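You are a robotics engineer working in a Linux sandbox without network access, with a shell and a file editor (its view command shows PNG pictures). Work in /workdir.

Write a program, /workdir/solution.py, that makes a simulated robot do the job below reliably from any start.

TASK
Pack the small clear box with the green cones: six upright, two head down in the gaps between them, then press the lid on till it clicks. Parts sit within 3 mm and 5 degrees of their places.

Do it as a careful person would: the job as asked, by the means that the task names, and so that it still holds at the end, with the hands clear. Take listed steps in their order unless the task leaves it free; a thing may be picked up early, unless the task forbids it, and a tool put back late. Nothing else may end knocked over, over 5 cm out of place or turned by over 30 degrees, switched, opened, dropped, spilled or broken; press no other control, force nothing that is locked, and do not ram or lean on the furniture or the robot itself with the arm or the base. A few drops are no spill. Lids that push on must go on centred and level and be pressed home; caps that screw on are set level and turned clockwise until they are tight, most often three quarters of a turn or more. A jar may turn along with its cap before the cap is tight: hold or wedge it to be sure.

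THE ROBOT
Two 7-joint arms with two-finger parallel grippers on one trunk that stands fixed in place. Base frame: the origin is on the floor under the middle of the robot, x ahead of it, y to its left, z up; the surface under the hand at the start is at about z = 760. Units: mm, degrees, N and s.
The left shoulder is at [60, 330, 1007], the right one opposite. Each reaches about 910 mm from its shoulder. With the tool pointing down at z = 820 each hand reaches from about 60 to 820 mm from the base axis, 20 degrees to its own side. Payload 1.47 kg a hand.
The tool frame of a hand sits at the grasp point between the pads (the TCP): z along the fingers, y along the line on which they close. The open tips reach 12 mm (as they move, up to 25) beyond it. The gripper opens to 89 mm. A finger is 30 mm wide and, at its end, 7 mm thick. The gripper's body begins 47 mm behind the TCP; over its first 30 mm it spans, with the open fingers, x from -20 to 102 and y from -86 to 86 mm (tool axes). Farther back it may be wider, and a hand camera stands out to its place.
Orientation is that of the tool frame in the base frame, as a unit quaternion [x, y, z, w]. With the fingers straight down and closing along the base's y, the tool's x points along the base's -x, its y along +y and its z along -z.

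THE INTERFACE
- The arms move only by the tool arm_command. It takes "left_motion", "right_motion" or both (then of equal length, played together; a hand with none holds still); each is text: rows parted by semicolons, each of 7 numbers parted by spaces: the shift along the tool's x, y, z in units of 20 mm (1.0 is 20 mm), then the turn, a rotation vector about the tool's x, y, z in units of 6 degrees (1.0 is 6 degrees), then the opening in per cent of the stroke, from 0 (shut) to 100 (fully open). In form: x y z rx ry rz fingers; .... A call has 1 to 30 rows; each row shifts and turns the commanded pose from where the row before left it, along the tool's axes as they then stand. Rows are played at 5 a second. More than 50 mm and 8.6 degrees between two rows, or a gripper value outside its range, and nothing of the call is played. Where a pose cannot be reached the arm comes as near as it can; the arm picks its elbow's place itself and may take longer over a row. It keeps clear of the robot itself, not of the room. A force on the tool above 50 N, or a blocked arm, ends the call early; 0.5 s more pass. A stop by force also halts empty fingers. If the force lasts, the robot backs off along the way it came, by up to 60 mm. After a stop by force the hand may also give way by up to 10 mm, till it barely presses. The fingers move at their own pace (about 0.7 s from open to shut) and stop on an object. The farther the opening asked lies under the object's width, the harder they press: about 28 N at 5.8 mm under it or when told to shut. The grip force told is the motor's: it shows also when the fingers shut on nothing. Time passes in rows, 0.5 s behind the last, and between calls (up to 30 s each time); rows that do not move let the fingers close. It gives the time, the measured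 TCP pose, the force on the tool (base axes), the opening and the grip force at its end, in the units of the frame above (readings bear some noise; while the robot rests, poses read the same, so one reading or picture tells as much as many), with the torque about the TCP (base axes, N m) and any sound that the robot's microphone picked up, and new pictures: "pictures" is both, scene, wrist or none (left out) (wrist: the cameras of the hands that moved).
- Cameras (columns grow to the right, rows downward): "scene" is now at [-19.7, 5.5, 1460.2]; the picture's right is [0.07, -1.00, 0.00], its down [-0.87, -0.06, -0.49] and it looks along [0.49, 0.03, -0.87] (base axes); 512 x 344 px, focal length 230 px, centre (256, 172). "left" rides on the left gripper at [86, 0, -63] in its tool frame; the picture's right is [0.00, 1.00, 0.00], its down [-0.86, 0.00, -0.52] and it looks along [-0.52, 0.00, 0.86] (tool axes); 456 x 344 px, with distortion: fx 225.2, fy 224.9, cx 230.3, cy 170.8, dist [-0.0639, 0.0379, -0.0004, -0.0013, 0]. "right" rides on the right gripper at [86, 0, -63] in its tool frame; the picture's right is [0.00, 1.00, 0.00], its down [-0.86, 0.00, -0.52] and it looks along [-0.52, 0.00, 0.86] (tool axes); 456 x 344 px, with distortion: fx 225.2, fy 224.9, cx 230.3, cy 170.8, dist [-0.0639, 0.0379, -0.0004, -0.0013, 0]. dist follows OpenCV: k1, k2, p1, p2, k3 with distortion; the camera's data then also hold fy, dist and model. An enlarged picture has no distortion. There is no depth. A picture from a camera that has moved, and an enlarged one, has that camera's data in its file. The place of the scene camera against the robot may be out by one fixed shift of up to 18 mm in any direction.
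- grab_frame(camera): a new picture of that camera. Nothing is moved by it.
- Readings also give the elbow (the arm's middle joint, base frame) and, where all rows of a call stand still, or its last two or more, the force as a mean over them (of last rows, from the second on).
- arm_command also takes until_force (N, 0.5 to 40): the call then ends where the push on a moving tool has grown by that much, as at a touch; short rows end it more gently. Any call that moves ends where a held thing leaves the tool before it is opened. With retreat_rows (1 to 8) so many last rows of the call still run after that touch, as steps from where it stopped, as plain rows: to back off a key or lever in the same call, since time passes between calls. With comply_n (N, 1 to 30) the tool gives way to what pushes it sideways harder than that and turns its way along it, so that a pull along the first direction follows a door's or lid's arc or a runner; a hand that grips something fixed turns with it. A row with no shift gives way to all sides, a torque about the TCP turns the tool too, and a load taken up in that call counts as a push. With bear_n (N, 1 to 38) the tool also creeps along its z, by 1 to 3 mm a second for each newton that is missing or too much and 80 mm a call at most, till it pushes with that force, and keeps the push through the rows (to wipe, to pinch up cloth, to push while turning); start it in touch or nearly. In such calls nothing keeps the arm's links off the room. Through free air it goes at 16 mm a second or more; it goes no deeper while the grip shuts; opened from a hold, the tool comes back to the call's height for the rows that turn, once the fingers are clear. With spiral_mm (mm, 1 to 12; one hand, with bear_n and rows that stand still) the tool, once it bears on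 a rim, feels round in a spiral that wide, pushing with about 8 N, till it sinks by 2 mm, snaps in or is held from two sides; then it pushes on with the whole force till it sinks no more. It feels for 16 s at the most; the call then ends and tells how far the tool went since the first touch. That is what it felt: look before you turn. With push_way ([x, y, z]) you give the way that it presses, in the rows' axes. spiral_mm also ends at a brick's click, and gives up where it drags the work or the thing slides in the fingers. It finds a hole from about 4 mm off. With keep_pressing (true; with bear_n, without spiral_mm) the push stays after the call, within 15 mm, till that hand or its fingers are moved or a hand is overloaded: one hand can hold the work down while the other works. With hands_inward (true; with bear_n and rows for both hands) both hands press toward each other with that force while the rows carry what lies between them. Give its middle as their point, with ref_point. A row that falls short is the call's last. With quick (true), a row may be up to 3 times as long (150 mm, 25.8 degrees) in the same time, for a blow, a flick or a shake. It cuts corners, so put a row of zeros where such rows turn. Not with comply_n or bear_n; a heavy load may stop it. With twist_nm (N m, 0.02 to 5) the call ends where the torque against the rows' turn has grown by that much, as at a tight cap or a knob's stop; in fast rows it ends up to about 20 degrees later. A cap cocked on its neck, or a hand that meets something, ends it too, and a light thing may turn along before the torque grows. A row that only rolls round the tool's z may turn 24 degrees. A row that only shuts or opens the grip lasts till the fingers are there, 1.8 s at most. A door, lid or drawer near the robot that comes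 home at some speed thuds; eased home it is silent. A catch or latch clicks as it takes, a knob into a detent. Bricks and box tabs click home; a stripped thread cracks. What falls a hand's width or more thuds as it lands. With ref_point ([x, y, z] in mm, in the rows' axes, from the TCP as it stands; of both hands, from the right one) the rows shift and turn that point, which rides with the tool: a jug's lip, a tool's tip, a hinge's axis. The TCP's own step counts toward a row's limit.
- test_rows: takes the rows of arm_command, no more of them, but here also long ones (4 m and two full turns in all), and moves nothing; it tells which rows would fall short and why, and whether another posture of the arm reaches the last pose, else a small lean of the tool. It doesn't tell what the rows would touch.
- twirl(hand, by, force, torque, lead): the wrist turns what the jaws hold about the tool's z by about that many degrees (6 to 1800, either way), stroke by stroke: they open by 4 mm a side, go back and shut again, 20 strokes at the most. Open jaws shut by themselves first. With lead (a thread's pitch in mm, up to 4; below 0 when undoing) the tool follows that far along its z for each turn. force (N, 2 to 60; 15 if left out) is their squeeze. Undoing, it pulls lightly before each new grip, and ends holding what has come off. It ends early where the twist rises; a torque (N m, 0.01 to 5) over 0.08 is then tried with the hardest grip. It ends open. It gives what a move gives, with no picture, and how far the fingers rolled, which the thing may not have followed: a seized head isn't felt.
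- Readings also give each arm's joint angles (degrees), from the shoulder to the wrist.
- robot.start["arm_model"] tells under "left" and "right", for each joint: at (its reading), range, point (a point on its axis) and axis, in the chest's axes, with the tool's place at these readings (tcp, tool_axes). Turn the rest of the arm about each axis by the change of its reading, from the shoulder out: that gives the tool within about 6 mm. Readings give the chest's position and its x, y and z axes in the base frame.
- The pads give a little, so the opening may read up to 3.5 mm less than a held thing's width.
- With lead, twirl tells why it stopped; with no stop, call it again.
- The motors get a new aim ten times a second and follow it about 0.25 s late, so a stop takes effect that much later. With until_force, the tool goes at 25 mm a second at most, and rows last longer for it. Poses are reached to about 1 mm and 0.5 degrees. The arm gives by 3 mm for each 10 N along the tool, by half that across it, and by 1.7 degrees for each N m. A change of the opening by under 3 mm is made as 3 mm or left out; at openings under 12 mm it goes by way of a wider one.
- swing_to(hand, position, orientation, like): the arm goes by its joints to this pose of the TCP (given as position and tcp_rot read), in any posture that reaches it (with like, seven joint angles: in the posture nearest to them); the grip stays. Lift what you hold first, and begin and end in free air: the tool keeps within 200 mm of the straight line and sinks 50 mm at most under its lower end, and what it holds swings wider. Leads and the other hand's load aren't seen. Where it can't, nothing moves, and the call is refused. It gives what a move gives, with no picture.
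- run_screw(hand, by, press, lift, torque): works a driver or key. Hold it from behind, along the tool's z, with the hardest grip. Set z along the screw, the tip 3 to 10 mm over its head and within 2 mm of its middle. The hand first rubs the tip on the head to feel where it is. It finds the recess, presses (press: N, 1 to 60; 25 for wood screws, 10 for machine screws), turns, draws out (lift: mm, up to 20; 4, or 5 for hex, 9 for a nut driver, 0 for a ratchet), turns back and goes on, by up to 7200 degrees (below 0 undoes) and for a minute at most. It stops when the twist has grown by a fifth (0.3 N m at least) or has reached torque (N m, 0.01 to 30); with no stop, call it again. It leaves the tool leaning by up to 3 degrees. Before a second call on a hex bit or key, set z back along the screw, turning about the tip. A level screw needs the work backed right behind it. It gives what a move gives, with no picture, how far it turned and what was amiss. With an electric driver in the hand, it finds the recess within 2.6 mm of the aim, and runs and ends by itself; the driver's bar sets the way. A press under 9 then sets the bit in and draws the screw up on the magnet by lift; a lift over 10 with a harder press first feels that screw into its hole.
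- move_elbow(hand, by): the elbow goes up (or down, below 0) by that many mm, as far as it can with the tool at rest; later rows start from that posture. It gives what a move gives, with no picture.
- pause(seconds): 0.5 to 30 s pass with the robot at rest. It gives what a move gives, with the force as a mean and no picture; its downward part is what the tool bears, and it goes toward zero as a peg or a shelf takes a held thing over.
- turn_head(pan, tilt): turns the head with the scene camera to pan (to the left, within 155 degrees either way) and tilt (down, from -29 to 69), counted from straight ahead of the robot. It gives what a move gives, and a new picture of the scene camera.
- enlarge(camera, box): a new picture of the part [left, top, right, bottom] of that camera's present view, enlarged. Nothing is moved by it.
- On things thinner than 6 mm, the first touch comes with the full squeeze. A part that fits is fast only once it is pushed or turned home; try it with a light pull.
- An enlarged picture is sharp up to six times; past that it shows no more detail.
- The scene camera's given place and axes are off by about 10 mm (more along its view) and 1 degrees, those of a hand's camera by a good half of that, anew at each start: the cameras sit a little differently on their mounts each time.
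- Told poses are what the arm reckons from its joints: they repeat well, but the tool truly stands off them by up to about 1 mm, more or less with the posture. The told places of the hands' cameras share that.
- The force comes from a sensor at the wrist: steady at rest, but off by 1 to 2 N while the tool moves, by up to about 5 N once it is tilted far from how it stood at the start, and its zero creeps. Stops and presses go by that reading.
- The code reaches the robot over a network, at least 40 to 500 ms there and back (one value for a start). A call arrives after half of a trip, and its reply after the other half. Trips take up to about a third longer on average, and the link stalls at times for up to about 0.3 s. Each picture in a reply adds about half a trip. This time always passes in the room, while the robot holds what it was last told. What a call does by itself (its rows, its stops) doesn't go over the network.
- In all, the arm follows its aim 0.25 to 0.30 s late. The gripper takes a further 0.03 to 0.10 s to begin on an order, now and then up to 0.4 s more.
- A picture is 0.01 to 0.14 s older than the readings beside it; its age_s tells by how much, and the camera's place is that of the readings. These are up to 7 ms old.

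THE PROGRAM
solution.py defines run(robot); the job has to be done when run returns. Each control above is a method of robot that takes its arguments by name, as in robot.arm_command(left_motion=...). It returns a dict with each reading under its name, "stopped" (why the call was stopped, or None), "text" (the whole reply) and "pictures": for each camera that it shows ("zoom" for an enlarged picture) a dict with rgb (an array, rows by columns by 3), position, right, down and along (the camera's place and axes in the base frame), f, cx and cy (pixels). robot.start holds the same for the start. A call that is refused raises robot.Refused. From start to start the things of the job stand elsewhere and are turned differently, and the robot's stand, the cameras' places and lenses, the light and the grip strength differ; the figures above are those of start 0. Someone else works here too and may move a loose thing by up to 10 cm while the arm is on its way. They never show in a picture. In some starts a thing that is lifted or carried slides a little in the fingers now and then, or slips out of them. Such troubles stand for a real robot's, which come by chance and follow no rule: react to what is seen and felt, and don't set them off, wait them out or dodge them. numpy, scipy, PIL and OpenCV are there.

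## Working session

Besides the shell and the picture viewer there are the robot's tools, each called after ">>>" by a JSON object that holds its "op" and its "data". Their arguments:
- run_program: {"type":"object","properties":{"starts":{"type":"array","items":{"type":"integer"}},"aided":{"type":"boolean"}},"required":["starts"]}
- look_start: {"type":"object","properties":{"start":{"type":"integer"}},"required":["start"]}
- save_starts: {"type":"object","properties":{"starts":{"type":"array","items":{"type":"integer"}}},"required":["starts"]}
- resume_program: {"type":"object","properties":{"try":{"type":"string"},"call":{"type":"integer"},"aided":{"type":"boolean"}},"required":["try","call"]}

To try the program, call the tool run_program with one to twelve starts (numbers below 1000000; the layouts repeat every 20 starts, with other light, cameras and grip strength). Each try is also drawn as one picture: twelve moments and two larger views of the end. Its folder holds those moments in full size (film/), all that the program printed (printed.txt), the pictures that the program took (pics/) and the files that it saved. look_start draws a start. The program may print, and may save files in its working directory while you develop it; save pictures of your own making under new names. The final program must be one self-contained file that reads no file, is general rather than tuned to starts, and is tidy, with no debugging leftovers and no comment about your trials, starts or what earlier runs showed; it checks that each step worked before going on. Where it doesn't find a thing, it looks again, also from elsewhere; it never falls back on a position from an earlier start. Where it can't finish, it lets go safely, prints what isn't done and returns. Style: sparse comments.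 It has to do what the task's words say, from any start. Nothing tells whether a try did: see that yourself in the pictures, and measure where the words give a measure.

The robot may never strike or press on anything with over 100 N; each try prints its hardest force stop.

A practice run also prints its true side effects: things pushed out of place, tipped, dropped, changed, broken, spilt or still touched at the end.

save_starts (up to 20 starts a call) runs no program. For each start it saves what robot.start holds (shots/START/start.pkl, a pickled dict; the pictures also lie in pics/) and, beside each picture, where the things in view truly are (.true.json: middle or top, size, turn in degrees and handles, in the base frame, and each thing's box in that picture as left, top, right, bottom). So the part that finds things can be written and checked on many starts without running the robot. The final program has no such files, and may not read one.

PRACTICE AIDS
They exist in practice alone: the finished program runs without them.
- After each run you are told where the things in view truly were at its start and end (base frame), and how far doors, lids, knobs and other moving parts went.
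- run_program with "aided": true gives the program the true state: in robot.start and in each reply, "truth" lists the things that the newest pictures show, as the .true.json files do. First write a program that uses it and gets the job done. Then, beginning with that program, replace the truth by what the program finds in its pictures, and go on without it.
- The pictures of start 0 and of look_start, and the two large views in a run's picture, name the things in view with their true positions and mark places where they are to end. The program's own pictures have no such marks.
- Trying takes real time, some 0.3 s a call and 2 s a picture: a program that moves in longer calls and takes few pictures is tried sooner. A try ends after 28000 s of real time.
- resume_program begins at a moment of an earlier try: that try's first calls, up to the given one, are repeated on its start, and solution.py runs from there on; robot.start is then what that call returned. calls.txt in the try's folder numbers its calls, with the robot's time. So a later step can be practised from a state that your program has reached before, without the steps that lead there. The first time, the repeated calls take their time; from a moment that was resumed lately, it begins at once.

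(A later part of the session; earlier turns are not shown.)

>>> {"op": "run_program", "data": {"starts": [114,115,116,117,118,119,124,125,127,128,131,132], "aided": true}}

```text
start 114: the program ran to its end; ended at 446 s after 310 calls; force stops 0; side effects: none; picture: runs/027_start114/film.png
truly, at the start (base frame, mm): green incense cone middle [458.0, 47.0, 780.0], turned 142.0 degrees; green incense cone middle [533.0, -16.0, 780.0], turned 128.0 degrees; green incense cone middle [525.0, 75.0, 780.0], turned -174.0 degrees; green incense cone middle [515.0, 142.0, 780.0], turned -128.0 degrees; green incense cone middle [572.0, 89.0, 780.0], turned -106.0 degrees; green incense cone middle [553.0, 168.0, 780.0], turned -14.0 degrees; green incense cone middle [629.0, -131.0, 767.0], turned 133.0 degrees; green incense cone middle [678.0, -108.0, 767.0], turned 113.0 degrees; raised clear lid middle [746.0, -58.0, 770.0], turned -48.0 degrees; small clear box middle [663.0, 34.0, 783.0], turned -55.0 degrees
truly, at the end (base frame, mm): green incense cone middle [653.0, 27.0, 790.0], turned 142.0 degrees; green incense cone middle [672.0, 40.0, 790.0], turned 173.0 degrees; green incense cone middle [659.0, 58.0, 790.0], turned -174.0 degrees; green incense cone middle [641.0, 45.0, 790.0], turned -127.0 degrees; green incense cone middle [685.0, 21.0, 790.0], turned -90.0 degrees; green incense cone middle [667.0, 8.0, 790.0], turned -14.0 degrees; green incense cone middle [670.0, 23.0, 790.0], turned -102.0 degrees; green incense cone middle [656.0, 43.0, 790.0], turned -7.0 degrees; raised clear lid middle [662.0, 33.0, 803.0], turned -55.0 degrees
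   [180 250s] STOP stopped in row 8 (left hand): the held thing left the tool; the comman
Trouble: the held thing left the fingers
[206 282s p56] stray [-62.2 -54.9   8.1] tilt 101 az 107 truth-est [-0.8 -0.3 -1.6] tilt 100 yaw 127.0
END off [0.7 0.7 0.9 1.6 0.5 1.3 1.5 0.8] tilt [0, 0, 0, 0, 0, 0, 180, 180] lid [(803, 0)] mine [0.2 0.3 0.7 0.4 1.2 0.2 0.6 1.3]

start 115: the program ran to its end; ended at 344 s after 242 calls; force stops 0; side effects: none; picture: runs/027_start115/film.png
truly, at the start (base frame, mm): green incense cone middle [539.0, -62.0, 780.0], turned 146.0 degrees; green incense cone middle [462.0, 24.0, 780.0], turned 176.0 degrees; green incense cone middle [493.0, 71.0, 780.0], turned -140.0 degrees; green incense cone middle [498.0, -15.0, 780.0], turned -95.0 degrees; green incense cone middle [566.0, 155.0, 780.0], turned -47.0 degrees; green incense cone middle [535.0, 122.0, 780.0], turned 3.0 degrees; green incense cone middle [665.0, -89.0, 767.0], turned 154.0 degrees; green incense cone middle [702.0, -50.0, 767.0], turned 134.0 degrees; raised clear lid middle [778.0, -23.0, 770.0], turned -39.0 degrees; small clear box middle [637.0, 76.0, 783.0], turned -34.0 degrees; packing leaflet middle [727.0, 213.0, 893.0], turned -34.0 degrees
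truly, at the end (base frame, mm): green incense cone middle [612.0, 81.0, 790.0], turned 176.0 degrees; green incense cone middle [631.0, 70.0, 790.0], turned 174.0 degrees; green incense cone middle [624.0, 100.0, 790.0], turned -142.0 degrees; green incense cone middle [650.0, 56.0, 790.0], turned -95.0 degrees; green incense cone middle [662.0, 75.0, 790.0], turned -19.0 degrees; green incense cone middle [644.0, 88.0, 790.0], turned 45.0 degrees; green incense cone middle [647.0, 73.0, 790.0], turned -67.0 degrees; green incense cone middle [629.0, 86.0, 790.0], turned 9.0 degrees; raised clear lid middle [637.0, 77.0, 803.0], turned -34.0 degrees
Trouble: a cone was not seen where it was expected
END off [0.8 2.6 0.7 1.4 1.4 1.6 2.5 3. ] tilt [0, 0, 0, 0, 0, 0, 180, 180] lid [(803, 0)] mine [0.4 0.7 0.6 0.8 0.4 0.2 1.8 1. ]

start 116: the program ran to its end; ended at 358 s after 226 calls; force stops 0; side effects: none; picture: runs/027_start116/film.png
truly, at the start (base frame, mm): green incense cone middle [269.0, 100.0, 780.0], turned 80.0 degrees; green incense cone middle [329.0, 63.0, 780.0], turned 131.0 degrees; green incense cone middle [331.0, 111.0, 780.0], turned 172.0 degrees; green incense cone middle [397.0, 175.0, 780.0], turned 177.0 degrees; green incense cone middle [397.0, 131.0, 780.0], turned -148.0 degrees; green incense cone middle [439.0, 174.0, 780.0], turned -103.0 degrees; green incense cone middle [306.0, -108.0, 767.0], turned 98.0 degrees; green incense cone middle [359.0, -118.0, 767.0], turned 78.0 degrees; raised clear lid middle [434.0, -118.0, 770.0], turned -73.0 degrees; packing leaflet middle [592.0, 4.0, 893.0], turned -90.0 degrees; small clear box middle [429.0, 6.0, 783.0], turned -90.0 degrees
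truly, at the end (base frame, mm): green incense cone middle [416.0, 5.0, 790.0], turned 80.0 degrees; green incense cone middle [439.0, -17.0, 790.0], turned 131.0 degrees; green incense cone middle [439.0, 27.0, 790.0], turned 172.0 degrees; green incense cone middle [417.0, 28.0, 790.0], turned 178.0 degrees; green incense cone middle [439.0, 5.0, 790.0], turned -132.0 degrees; green incense cone middle [417.0, -17.0, 790.0], turned -27.0 degrees; green incense cone middle [428.0, -6.0, 790.0], turned 47.0 degrees; green incense cone middle [428.0, 16.0, 790.0], turned 45.0 degrees; raised clear lid middle [428.0, 6.0, 803.0], turned -90.0 degrees
END off [1.1 0.5 2.1 1.1 1.1 0.5 0.5 1.5] tilt [0, 0, 0, 0, 0, 0, 180, 180] lid [(803, 0)] mine [0.6 0.5 1.3 0.8 0.5 1.1 0.2 0.9]

start 117: the program ran to its end; ended at 331 s after 223 calls; force stops 0; side effects: none; picture: runs/027_start117/film.png
truly, at the start (base frame, mm): green incense cone middle [288.0, -13.0, 780.0], turned 95.0 degrees; green incense cone middle [309.0, 120.0, 780.0], turned 114.0 degrees; green incense cone middle [345.0, 41.0, 780.0], turned 143.0 degrees; green incense cone middle [386.0, 125.0, 780.0], turned -144.0 degrees; green incense cone middle [446.0, 100.0, 780.0], turned -146.0 degrees; green incense cone middle [443.0, 150.0, 780.0], turned -106.0 degrees; green incense cone middle [298.0, -109.0, 767.0], turned 95.0 degrees; green incense cone middle [351.0, -121.0, 767.0], turned 75.0 degrees; raised clear lid middle [431.0, -115.0, 770.0], turned -78.0 degrees; packing leaflet middle [589.0, -7.0, 893.0], turned -93.0 degrees; small clear box middle [425.0, 0.0, 783.0], turned -93.0 degrees
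truly, at the end (base frame, mm): green incense cone middle [413.0, -23.0, 790.0], turned 176.0 degrees; green incense cone middle [412.0, 0.0, 790.0], turned 115.0 degrees; green incense cone middle [435.0, -23.0, 790.0], turned 143.0 degrees; green incense cone middle [438.0, 22.0, 790.0], turned -144.0 degrees; green incense cone middle [436.0, -2.0, 790.0], turned -123.0 degrees; green incense cone middle [414.0, 24.0, 790.0], turned -107.0 degrees; green incense cone middle [424.0, -13.0, 790.0], turned 43.0 degrees; green incense cone middle [427.0, 12.0, 790.0], turned 42.0 degrees; raised clear lid middle [425.0, 0.0, 803.0], turned -93.0 degrees
END off [0.9 1.6 0.6 0.5 1.5 0.8 1.6 1.5] tilt [0, 0, 0, 0, 0, 0, 180, 180] lid [(803, 0)] mine [0.4 1.7 1.  1.4 0.9 1.5 1.3 1.8]

start 118: the program ran to its end; ended at 390 s after 248 calls; force stops 0; side effects: none; picture: runs/027_start118/film.png
truly, at the start (base frame, mm): green incense cone middle [320.0, 9.0, 780.0], turned 94.0 degrees; green incense cone middle [256.0, 75.0, 780.0], turned 148.0 degrees; green incense cone middle [341.0, 95.0, 780.0], turned -173.0 degrees; green incense cone middle [365.0, 164.0, 780.0], turned -157.0 degrees; green incense cone middle [465.0, 92.0, 780.0], turned -136.0 degrees; green incense cone middle [458.0, 161.0, 780.0], turned -90.0 degrees; green incense cone middle [292.0, -115.0, 767.0], turned 99.0 degrees; green incense cone middle [345.0, -124.0, 767.0], turned 79.0 degrees; raised clear lid middle [453.0, -153.0, 770.0], turned -99.0 degrees; packing leaflet middle [603.0, 10.0, 893.0], turned -89.0 degrees; small clear box middle [412.0, 2.0, 783.0], turned -89.0 degrees; short incense cone middle [742.0, -376.0, 824.0], turned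 62.0 degrees; short incense cone middle [765.0, -370.0, 807.0], turned 59.0 degrees; short incense cone middle [771.0, -369.0, 824.0], turned 123.0 degrees
truly, at the end (base frame, mm): green incense cone middle [423.0, -22.0, 790.0], turned 94.0 degrees; green incense cone middle [400.0, 0.0, 790.0], turned 146.0 degrees; green incense cone middle [422.0, 23.0, 790.0], turned -174.0 degrees; green incense cone middle [401.0, 23.0, 790.0], turned -157.0 degrees; green incense cone middle [422.0, 0.0, 790.0], turned -61.0 degrees; green incense cone middle [400.0, -23.0, 790.0], turned -16.0 degrees; green incense cone middle [410.0, -11.0, 790.0], turned 135.0 degrees; green incense cone middle [410.0, 12.0, 790.0], turned 46.0 degrees; raised clear lid middle [411.0, 1.0, 803.0], turned -89.0 degrees
Trouble: the fingers closed on nothing
END off [0.2 0.9 1.2 2.1 1.3 0.8 1.3 0.9] tilt [0, 0, 0, 0, 0, 0, 180, 180] lid [(803, 0)] mine [1.2 1.2 1.  0.9 1.1 0.6 1.5 1.8]

start 119: the program ran to its end; ended at 318 s after 227 calls; force stops 0; side effects: none; picture: runs/027_start119/film.png
truly, at the start (base frame, mm): green incense cone middle [409.0, 82.0, 780.0], turned 121.0 degrees; green incense cone middle [357.0, 172.0, 780.0], turned 141.0 degrees; green incense cone middle [459.0, 134.0, 780.0], turned 164.0 degrees; green incense cone middle [412.0, 143.0, 780.0], turned -169.0 degrees; green incense cone middle [440.0, 47.0, 780.0], turned -89.0 degrees; green incense cone middle [500.0, 177.0, 780.0], turned -60.0 degrees; green incense cone middle [440.0, -107.0, 767.0], turned 112.0 degrees; green incense cone middle [494.0, -103.0, 767.0], turned 92.0 degrees; raised clear lid middle [580.0, -103.0, 770.0], turned -78.0 degrees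; small clear box middle [531.0, 34.0, 783.0], turned -76.0 degrees; packing leaflet middle [689.0, 73.0, 893.0], turned -76.0 degrees
truly, at the end (base frame, mm): green incense cone middle [536.0, 58.0, 790.0], turned 121.0 degrees; green incense cone middle [518.0, 31.0, 790.0], turned 141.0 degrees; green incense cone middle [541.0, 37.0, 790.0], turned -106.0 degrees; green incense cone middle [514.0, 55.0, 790.0], turned -168.0 degrees; green incense cone middle [547.0, 15.0, 790.0], turned -89.0 degrees; green incense cone middle [526.0, 9.0, 790.0], turned -75.0 degrees; green incense cone middle [532.0, 24.0, 790.0], turned 61.0 degrees; green incense cone middle [528.0, 46.0, 790.0], turned 59.0 degrees; raised clear lid middle [530.0, 34.0, 803.0], turned -76.0 degrees
END off [1.2 0.9 0.3 1.6 0.6 1.6 1.4 1.1] tilt [0, 0, 0, 0, 0, 0, 180, 180] lid [(803, 0)] mine [0.3 0.3 1.5 2.  1.1 1.2 0.4 1.4]

start 124: the program ran to its end; ended at 497 s after 288 calls; force stops 0; side effects: none; picture: runs/027_start124/film.png
truly, at the start (base frame, mm): green incense cone middle [379.0, 37.0, 780.0], turned 86.0 degrees; green incense cone middle [411.0, 97.0, 780.0], turned 126.0 degrees; green incense cone middle [472.0, 20.0, 780.0], turned 157.0 degrees; green incense cone middle [460.0, 117.0, 780.0], turned -165.0 degrees; green incense cone middle [562.0, 135.0, 780.0], turned -137.0 degrees; green incense cone middle [463.0, 201.0, 780.0], turned -95.0 degrees; green incense cone middle [446.0, -94.0, 767.0], turned 108.0 degrees; green incense cone middle [500.0, -94.0, 767.0], turned 88.0 degrees; raised clear lid middle [570.0, -105.0, 770.0], turned -79.0 degrees; small clear box middle [547.0, 40.0, 783.0], turned -80.0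 degrees; packing leaflet middle [708.0, 68.0, 893.0], turned -80.0 degrees
truly, at the end (base frame, mm): green incense cone middle [544.0, 49.0, 790.0], turned -167.0 degrees; green incense cone middle [538.0, 16.0, 790.0], turned 126.0 degrees; green incense cone middle [561.0, 19.0, 790.0], turned 157.0 degrees; green incense cone middle [553.0, 63.0, 790.0], turned -166.0 degrees; green incense cone middle [557.0, 41.0, 790.0], turned -62.0 degrees; green incense cone middle [532.0, 60.0, 790.0], turned -110.0 degrees; green incense cone middle [550.0, 29.0, 790.0], turned 55.0 degrees; green incense cone middle [535.0, 38.0, 790.0], turned -79.0 degrees; raised clear lid middle [546.0, 39.0, 803.0], turned -80.0 degrees
   [120 204s] STOP stopped in row 8 (left hand): the held thing left the tool; the comman
Trouble: the held thing left the fingers
END off [1.3 1.8 0.7 0.7 0.3 1.4 2.4 1. ] tilt [180, 0, 0, 0, 0, 0, 180, 0] lid [(803, 0)] mine [0.3 0.2 0.9 0.9 1.2 0.2 1.7 1.9]

start 125: the program ran to its end; ended at 346 s after 243 calls; force stops 0; side effects: none; picture: runs/027_start125/film.png
truly, at the start (base frame, mm): green incense cone middle [479.0, 158.0, 780.0], turned 49.0 degrees; green incense cone middle [480.0, 228.0, 780.0], turned 149.0 degrees; green incense cone middle [467.0, 116.0, 780.0], turned 171.0 degrees; green incense cone middle [568.0, 203.0, 780.0], turned 164.0 degrees; green incense cone middle [453.0, 59.0, 780.0], turned -158.0 degrees; green incense cone middle [610.0, 192.0, 780.0], turned -132.0 degrees; green incense cone middle [432.0, -56.0, 767.0], turned 86.0 degrees; green incense cone middle [482.0, -77.0, 767.0], turned 66.0 degrees; raised clear lid middle [544.0, -139.0, 770.0], turned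 -90.0 degrees; small clear box middle [576.0, 30.0, 783.0], turned -102.0 degrees; packing leaflet middle [748.0, -5.0, 893.0], turned -103.0 degrees
truly, at the end (base frame, mm): green incense cone middle [590.0, 49.0, 790.0], turned 52.0 degrees; green incense cone middle [564.0, 32.0, 790.0], turned 149.0 degrees; green incense cone middle [587.0, 27.0, 790.0], turned -132.0 degrees; green incense cone middle [569.0, 53.0, 790.0], turned 164.0 degrees; green incense cone middle [581.0, 5.0, 790.0], turned -155.0 degrees; green incense cone middle [560.0, 9.0, 790.0], turned -57.0 degrees; green incense cone middle [572.0, 18.0, 790.0], turned 33.0 degrees; green incense cone middle [576.0, 40.0, 790.0], turned 34.0 degrees; raised clear lid middle [575.0, 30.0, 803.0], turned -102.0 degrees
END off [1.5 0.5 1.  1.9 0.5 1.4 1.  1.9] tilt [0, 0, 0, 0, 0, 0, 180, 180] lid [(803, 0)] mine [1.2 0.6 0.8 1.6 1.1 0.3 0.6 1.6]

start 127: the program ran to its end; ended at 314 s after 224 calls; force stops 0; side effects: none; picture: runs/027_start127/film.png
truly, at the start (base frame, mm): green incense cone middle [343.0, 18.0, 780.0], turned 95.0 degrees; green incense cone middle [325.0, 67.0, 780.0], turned 120.0 degrees; green incense cone middle [308.0, 134.0, 780.0], turned 172.0 degrees; green incense cone middle [373.0, 126.0, 780.0], turned -145.0 degrees; green incense cone middle [424.0, 107.0, 780.0], turned -129.0 degrees; green incense cone middle [455.0, 161.0, 780.0], turned -68.0 degrees; green incense cone middle [293.0, -99.0, 767.0], turned 97.0 degrees; green incense cone middle [346.0, -109.0, 767.0], turned 77.0 degrees; raised clear lid middle [427.0, -131.0, 770.0], turned -99.0 degrees; packing leaflet middle [580.0, 12.0, 893.0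], turned -91.0 degrees; small clear box middle [417.0, 14.0, 783.0], turned -91.0 degrees
truly, at the end (base frame, mm): green incense cone middle [427.0, -8.0, 790.0], turned 95.0 degrees; green incense cone middle [427.0, 37.0, 790.0], turned 120.0 degrees; green incense cone middle [406.0, 14.0, 790.0], turned 173.0 degrees; green incense cone middle [405.0, -7.0, 790.0], turned -69.0 degrees; green incense cone middle [427.0, 14.0, 790.0], turned -55.0 degrees; green incense cone middle [405.0, 39.0, 790.0], turned -115.0 degrees; green incense cone middle [416.0, 3.0, 790.0], turned 46.0 degrees; green incense cone middle [416.0, 26.0, 790.0], turned 45.0 degrees; raised clear lid middle [416.0, 15.0, 803.0], turned -91.0 degrees
END off [0.2 1.2 1.9 1.2 0.9 0.8 0.5 0.5] tilt [0, 0, 0, 0, 0, 0, 180, 180] lid [(803, 0)] mine [0.4 1.  1.  1.1 1.2 1.5 0.8 0.2]

start 128: the program ran to its end; ended at 327 s after 225 calls; force stops 0; side effects: none; picture: runs/027_start128/film.png
truly, at the start (base frame, mm): green incense cone middle [534.0, -14.0, 780.0], turned 134.0 degrees; green incense cone middle [540.0, 105.0, 780.0], turned 163.0 degrees; green incense cone middle [567.0, 57.0, 780.0], turned 175.0 degrees; green incense cone middle [537.0, 159.0, 780.0], turned -159.0 degrees; green incense cone middle [585.0, 108.0, 780.0], turned -96.0 degrees; green incense cone middle [637.0, 128.0, 780.0], turned -70.0 degrees; green incense cone middle [584.0, -127.0, 767.0], turned 113.0 degrees; green incense cone middle [637.0, -122.0, 767.0], turned 93.0 degrees; raised clear lid middle [715.0, -96.0, 770.0], turned -63.0 degrees; small clear box middle [672.0, 15.0, 783.0], turned -75.0 degrees
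truly, at the end (base frame, mm): green incense cone middle [667.0, -9.0, 790.0], turned 134.0 degrees; green incense cone middle [655.0, 35.0, 790.0], turned -138.0 degrees; green incense cone middle [689.0, -3.0, 790.0], turned 174.0 degrees; green incense cone middle [661.0, 12.0, 790.0], turned -159.0 degrees; green incense cone middle [676.0, 41.0, 790.0], turned -96.0 degrees; green incense cone middle [683.0, 17.0, 790.0], turned -55.0 degrees; green incense cone middle [673.0, 4.0, 790.0], turned 42.0 degrees; green incense cone middle [669.0, 28.0, 790.0], turned 60.0 degrees; raised clear lid middle [672.0, 16.0, 803.0], turned -76.0 degrees
END off [0.6 0.6 0.6 1.2 1.6 1.8 2.  0.9] tilt [0, 0, 0, 0, 0, 0, 180, 180] lid [(803, 0)] mine [0.6 1.8 0.9 0.1 0.8 1.  0.9 1.4]

start 131: the program ran to its end; ended at 360 s after 226 calls; force stops 0; side effects: none; picture: runs/027_start131/film.png
truly, at the start (base frame, mm): green incense cone middle [589.0, 10.0, 780.0], turned 93.0 degrees; green incense cone middle [546.0, 81.0, 780.0], turned 146.0 degrees; green incense cone middle [573.0, 131.0, 780.0], turned -152.0 degrees; green incense cone middle [498.0, 126.0, 780.0], turned -162.0 degrees; green incense cone middle [625.0, 129.0, 780.0], turned -88.0 degrees; green incense cone middle [604.0, 215.0, 780.0], turned -60.0 degrees; green incense cone middle [635.0, -103.0, 767.0], turned 130.0 degrees; green incense cone middle [685.0, -83.0, 767.0], turned 110.0 degrees; raised clear lid middle [768.0, -93.0, 770.0], turned -58.0 degrees; small clear box middle [678.0, 59.0, 783.0], turned -58.0 degrees; packing leaflet middle [817.0, 146.0, 893.0], turned -58.0 degrees
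truly, at the end (base frame, mm): green incense cone middle [687.0, 65.0, 790.0], turned 140.0 degrees; green incense cone middle [680.0, 34.0, 790.0], turned 177.0 degrees; green incense cone middle [674.0, 85.0, 790.0], turned -152.0 degrees; green incense cone middle [668.0, 54.0, 790.0], turned -162.0 degrees; green incense cone middle [697.0, 46.0, 790.0], turned -88.0 degrees; green incense cone middle [655.0, 72.0, 790.0], turned -61.0 degrees; green incense cone middle [683.0, 49.0, 790.0], turned 45.0 degrees; green incense cone middle [669.0, 70.0, 790.0], turned -11.0 degrees; raised clear lid middle [677.0, 59.0, 803.0], turned -58.0 degrees
END off [0.3 0.8 0.7 1.3 2.  0.4 0.3 2.3] tilt [0, 0, 0, 0, 0, 0, 180, 180] lid [(803, 0)] mine [1.2 0.6 0.3 1.  0.2 1.6 2.  0.6]

start 132: the program ran to its end; ended at 374 s after 256 calls; force stops 0; side effects: none; picture: runs/027_start132/film.png
truly, at the start (base frame, mm): green incense cone middle [550.0, -32.0, 780.0], turned 124.0 degrees; green incense cone middle [538.0, 56.0, 780.0], turned 116.0 degrees; green incense cone middle [592.0, 35.0, 780.0], turned 169.0 degrees; green incense cone middle [603.0, 129.0, 780.0], turned -111.0 degrees; green incense cone middle [665.0, 110.0, 780.0], turned -117.0 degrees; green incense cone middle [678.0, 191.0, 780.0], turned -47.0 degrees; green incense cone middle [606.0, -118.0, 767.0], turned 113.0 degrees; green incense cone middle [660.0, -114.0, 767.0], turned 93.0 degrees; raised clear lid middle [744.0, -77.0, 770.0], turned -62.0 degrees; small clear box middle [696.0, 24.0, 783.0], turned -75.0 degrees
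truly, at the end (base frame, mm): green incense cone middle [691.0, -1.0, 790.0], turned 93.0 degrees; green incense cone middle [680.0, 42.0, 790.0], turned 176.0 degrees; green incense cone middle [707.0, 26.0, 790.0], turned -176.0 degrees; green incense cone middle [701.0, 49.0, 790.0], turned -117.0 degrees; green incense cone middle [712.0, 5.0, 790.0], turned -125.0 degrees; green incense cone middle [684.0, 22.0, 790.0], turned -47.0 degrees; green incense cone middle [697.0, 14.0, 790.0], turned 42.0 degrees; green incense cone middle [693.0, 36.0, 790.0], turned 57.0 degrees; raised clear lid middle [696.0, 24.0, 803.0], turned -76.0 degrees
Trouble: the left arm did not get through: out of reach
END off [0.6 1.7 0.8 0.6 0.9 1.1 2.1 0.9] tilt [0, 0, 0, 0, 0, 0, 180, 180] lid [(803, 0)] mine [0.4 0.8 0.7 1.  1.4 0.4 0.9 0.8]
```

```bash
cd /workdir && ls && ls runs | tail -40 && wc -l src/*.py && cat build.sh
```

```text
build.sh
dev
mont.py
pics
runs
shots
solution.py
src
src_old2
start0
tools_overview.py
016_start5
016_start9
017_start9
018_start11
019_start9
020_start11
020_start4
020_start5
020_start7
021_start4
022_start17
022_start18
022_start19
022_start23
023_start19
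024_start19
025_start100
025_start101
025_start102
025_start103
025_start106
025_start18
026_start103
026_start108
026_start109
026_start110
026_start112
026_start113
027_start114
027_start115
027_start116
027_start117
027_start118
027_start119
027_start124
027_start125
027_start127
027_start128
027_start131
027_start132
  174 src/a_head.py
  469 src/b_view.py
  200 src/c_arm.py
  306 src/d_table.py
  627 src/e_job.py
 1776 total
#!/bin/sh
cd /workdir; python - "$@" <<'P'
import glob,sys
parts=[open(f).read().strip('\n') for f in sorted(glob.glob('src/[a-z]_*.py'))]
text='\n\n\n'.join(parts)+'\n'
for extra in sys.argv[1:]: text+=open(extra).read()
open('solution.py','w').write(text); compile(text,'solution.py','exec'); print(text.count('\n'),'lines')
P
```

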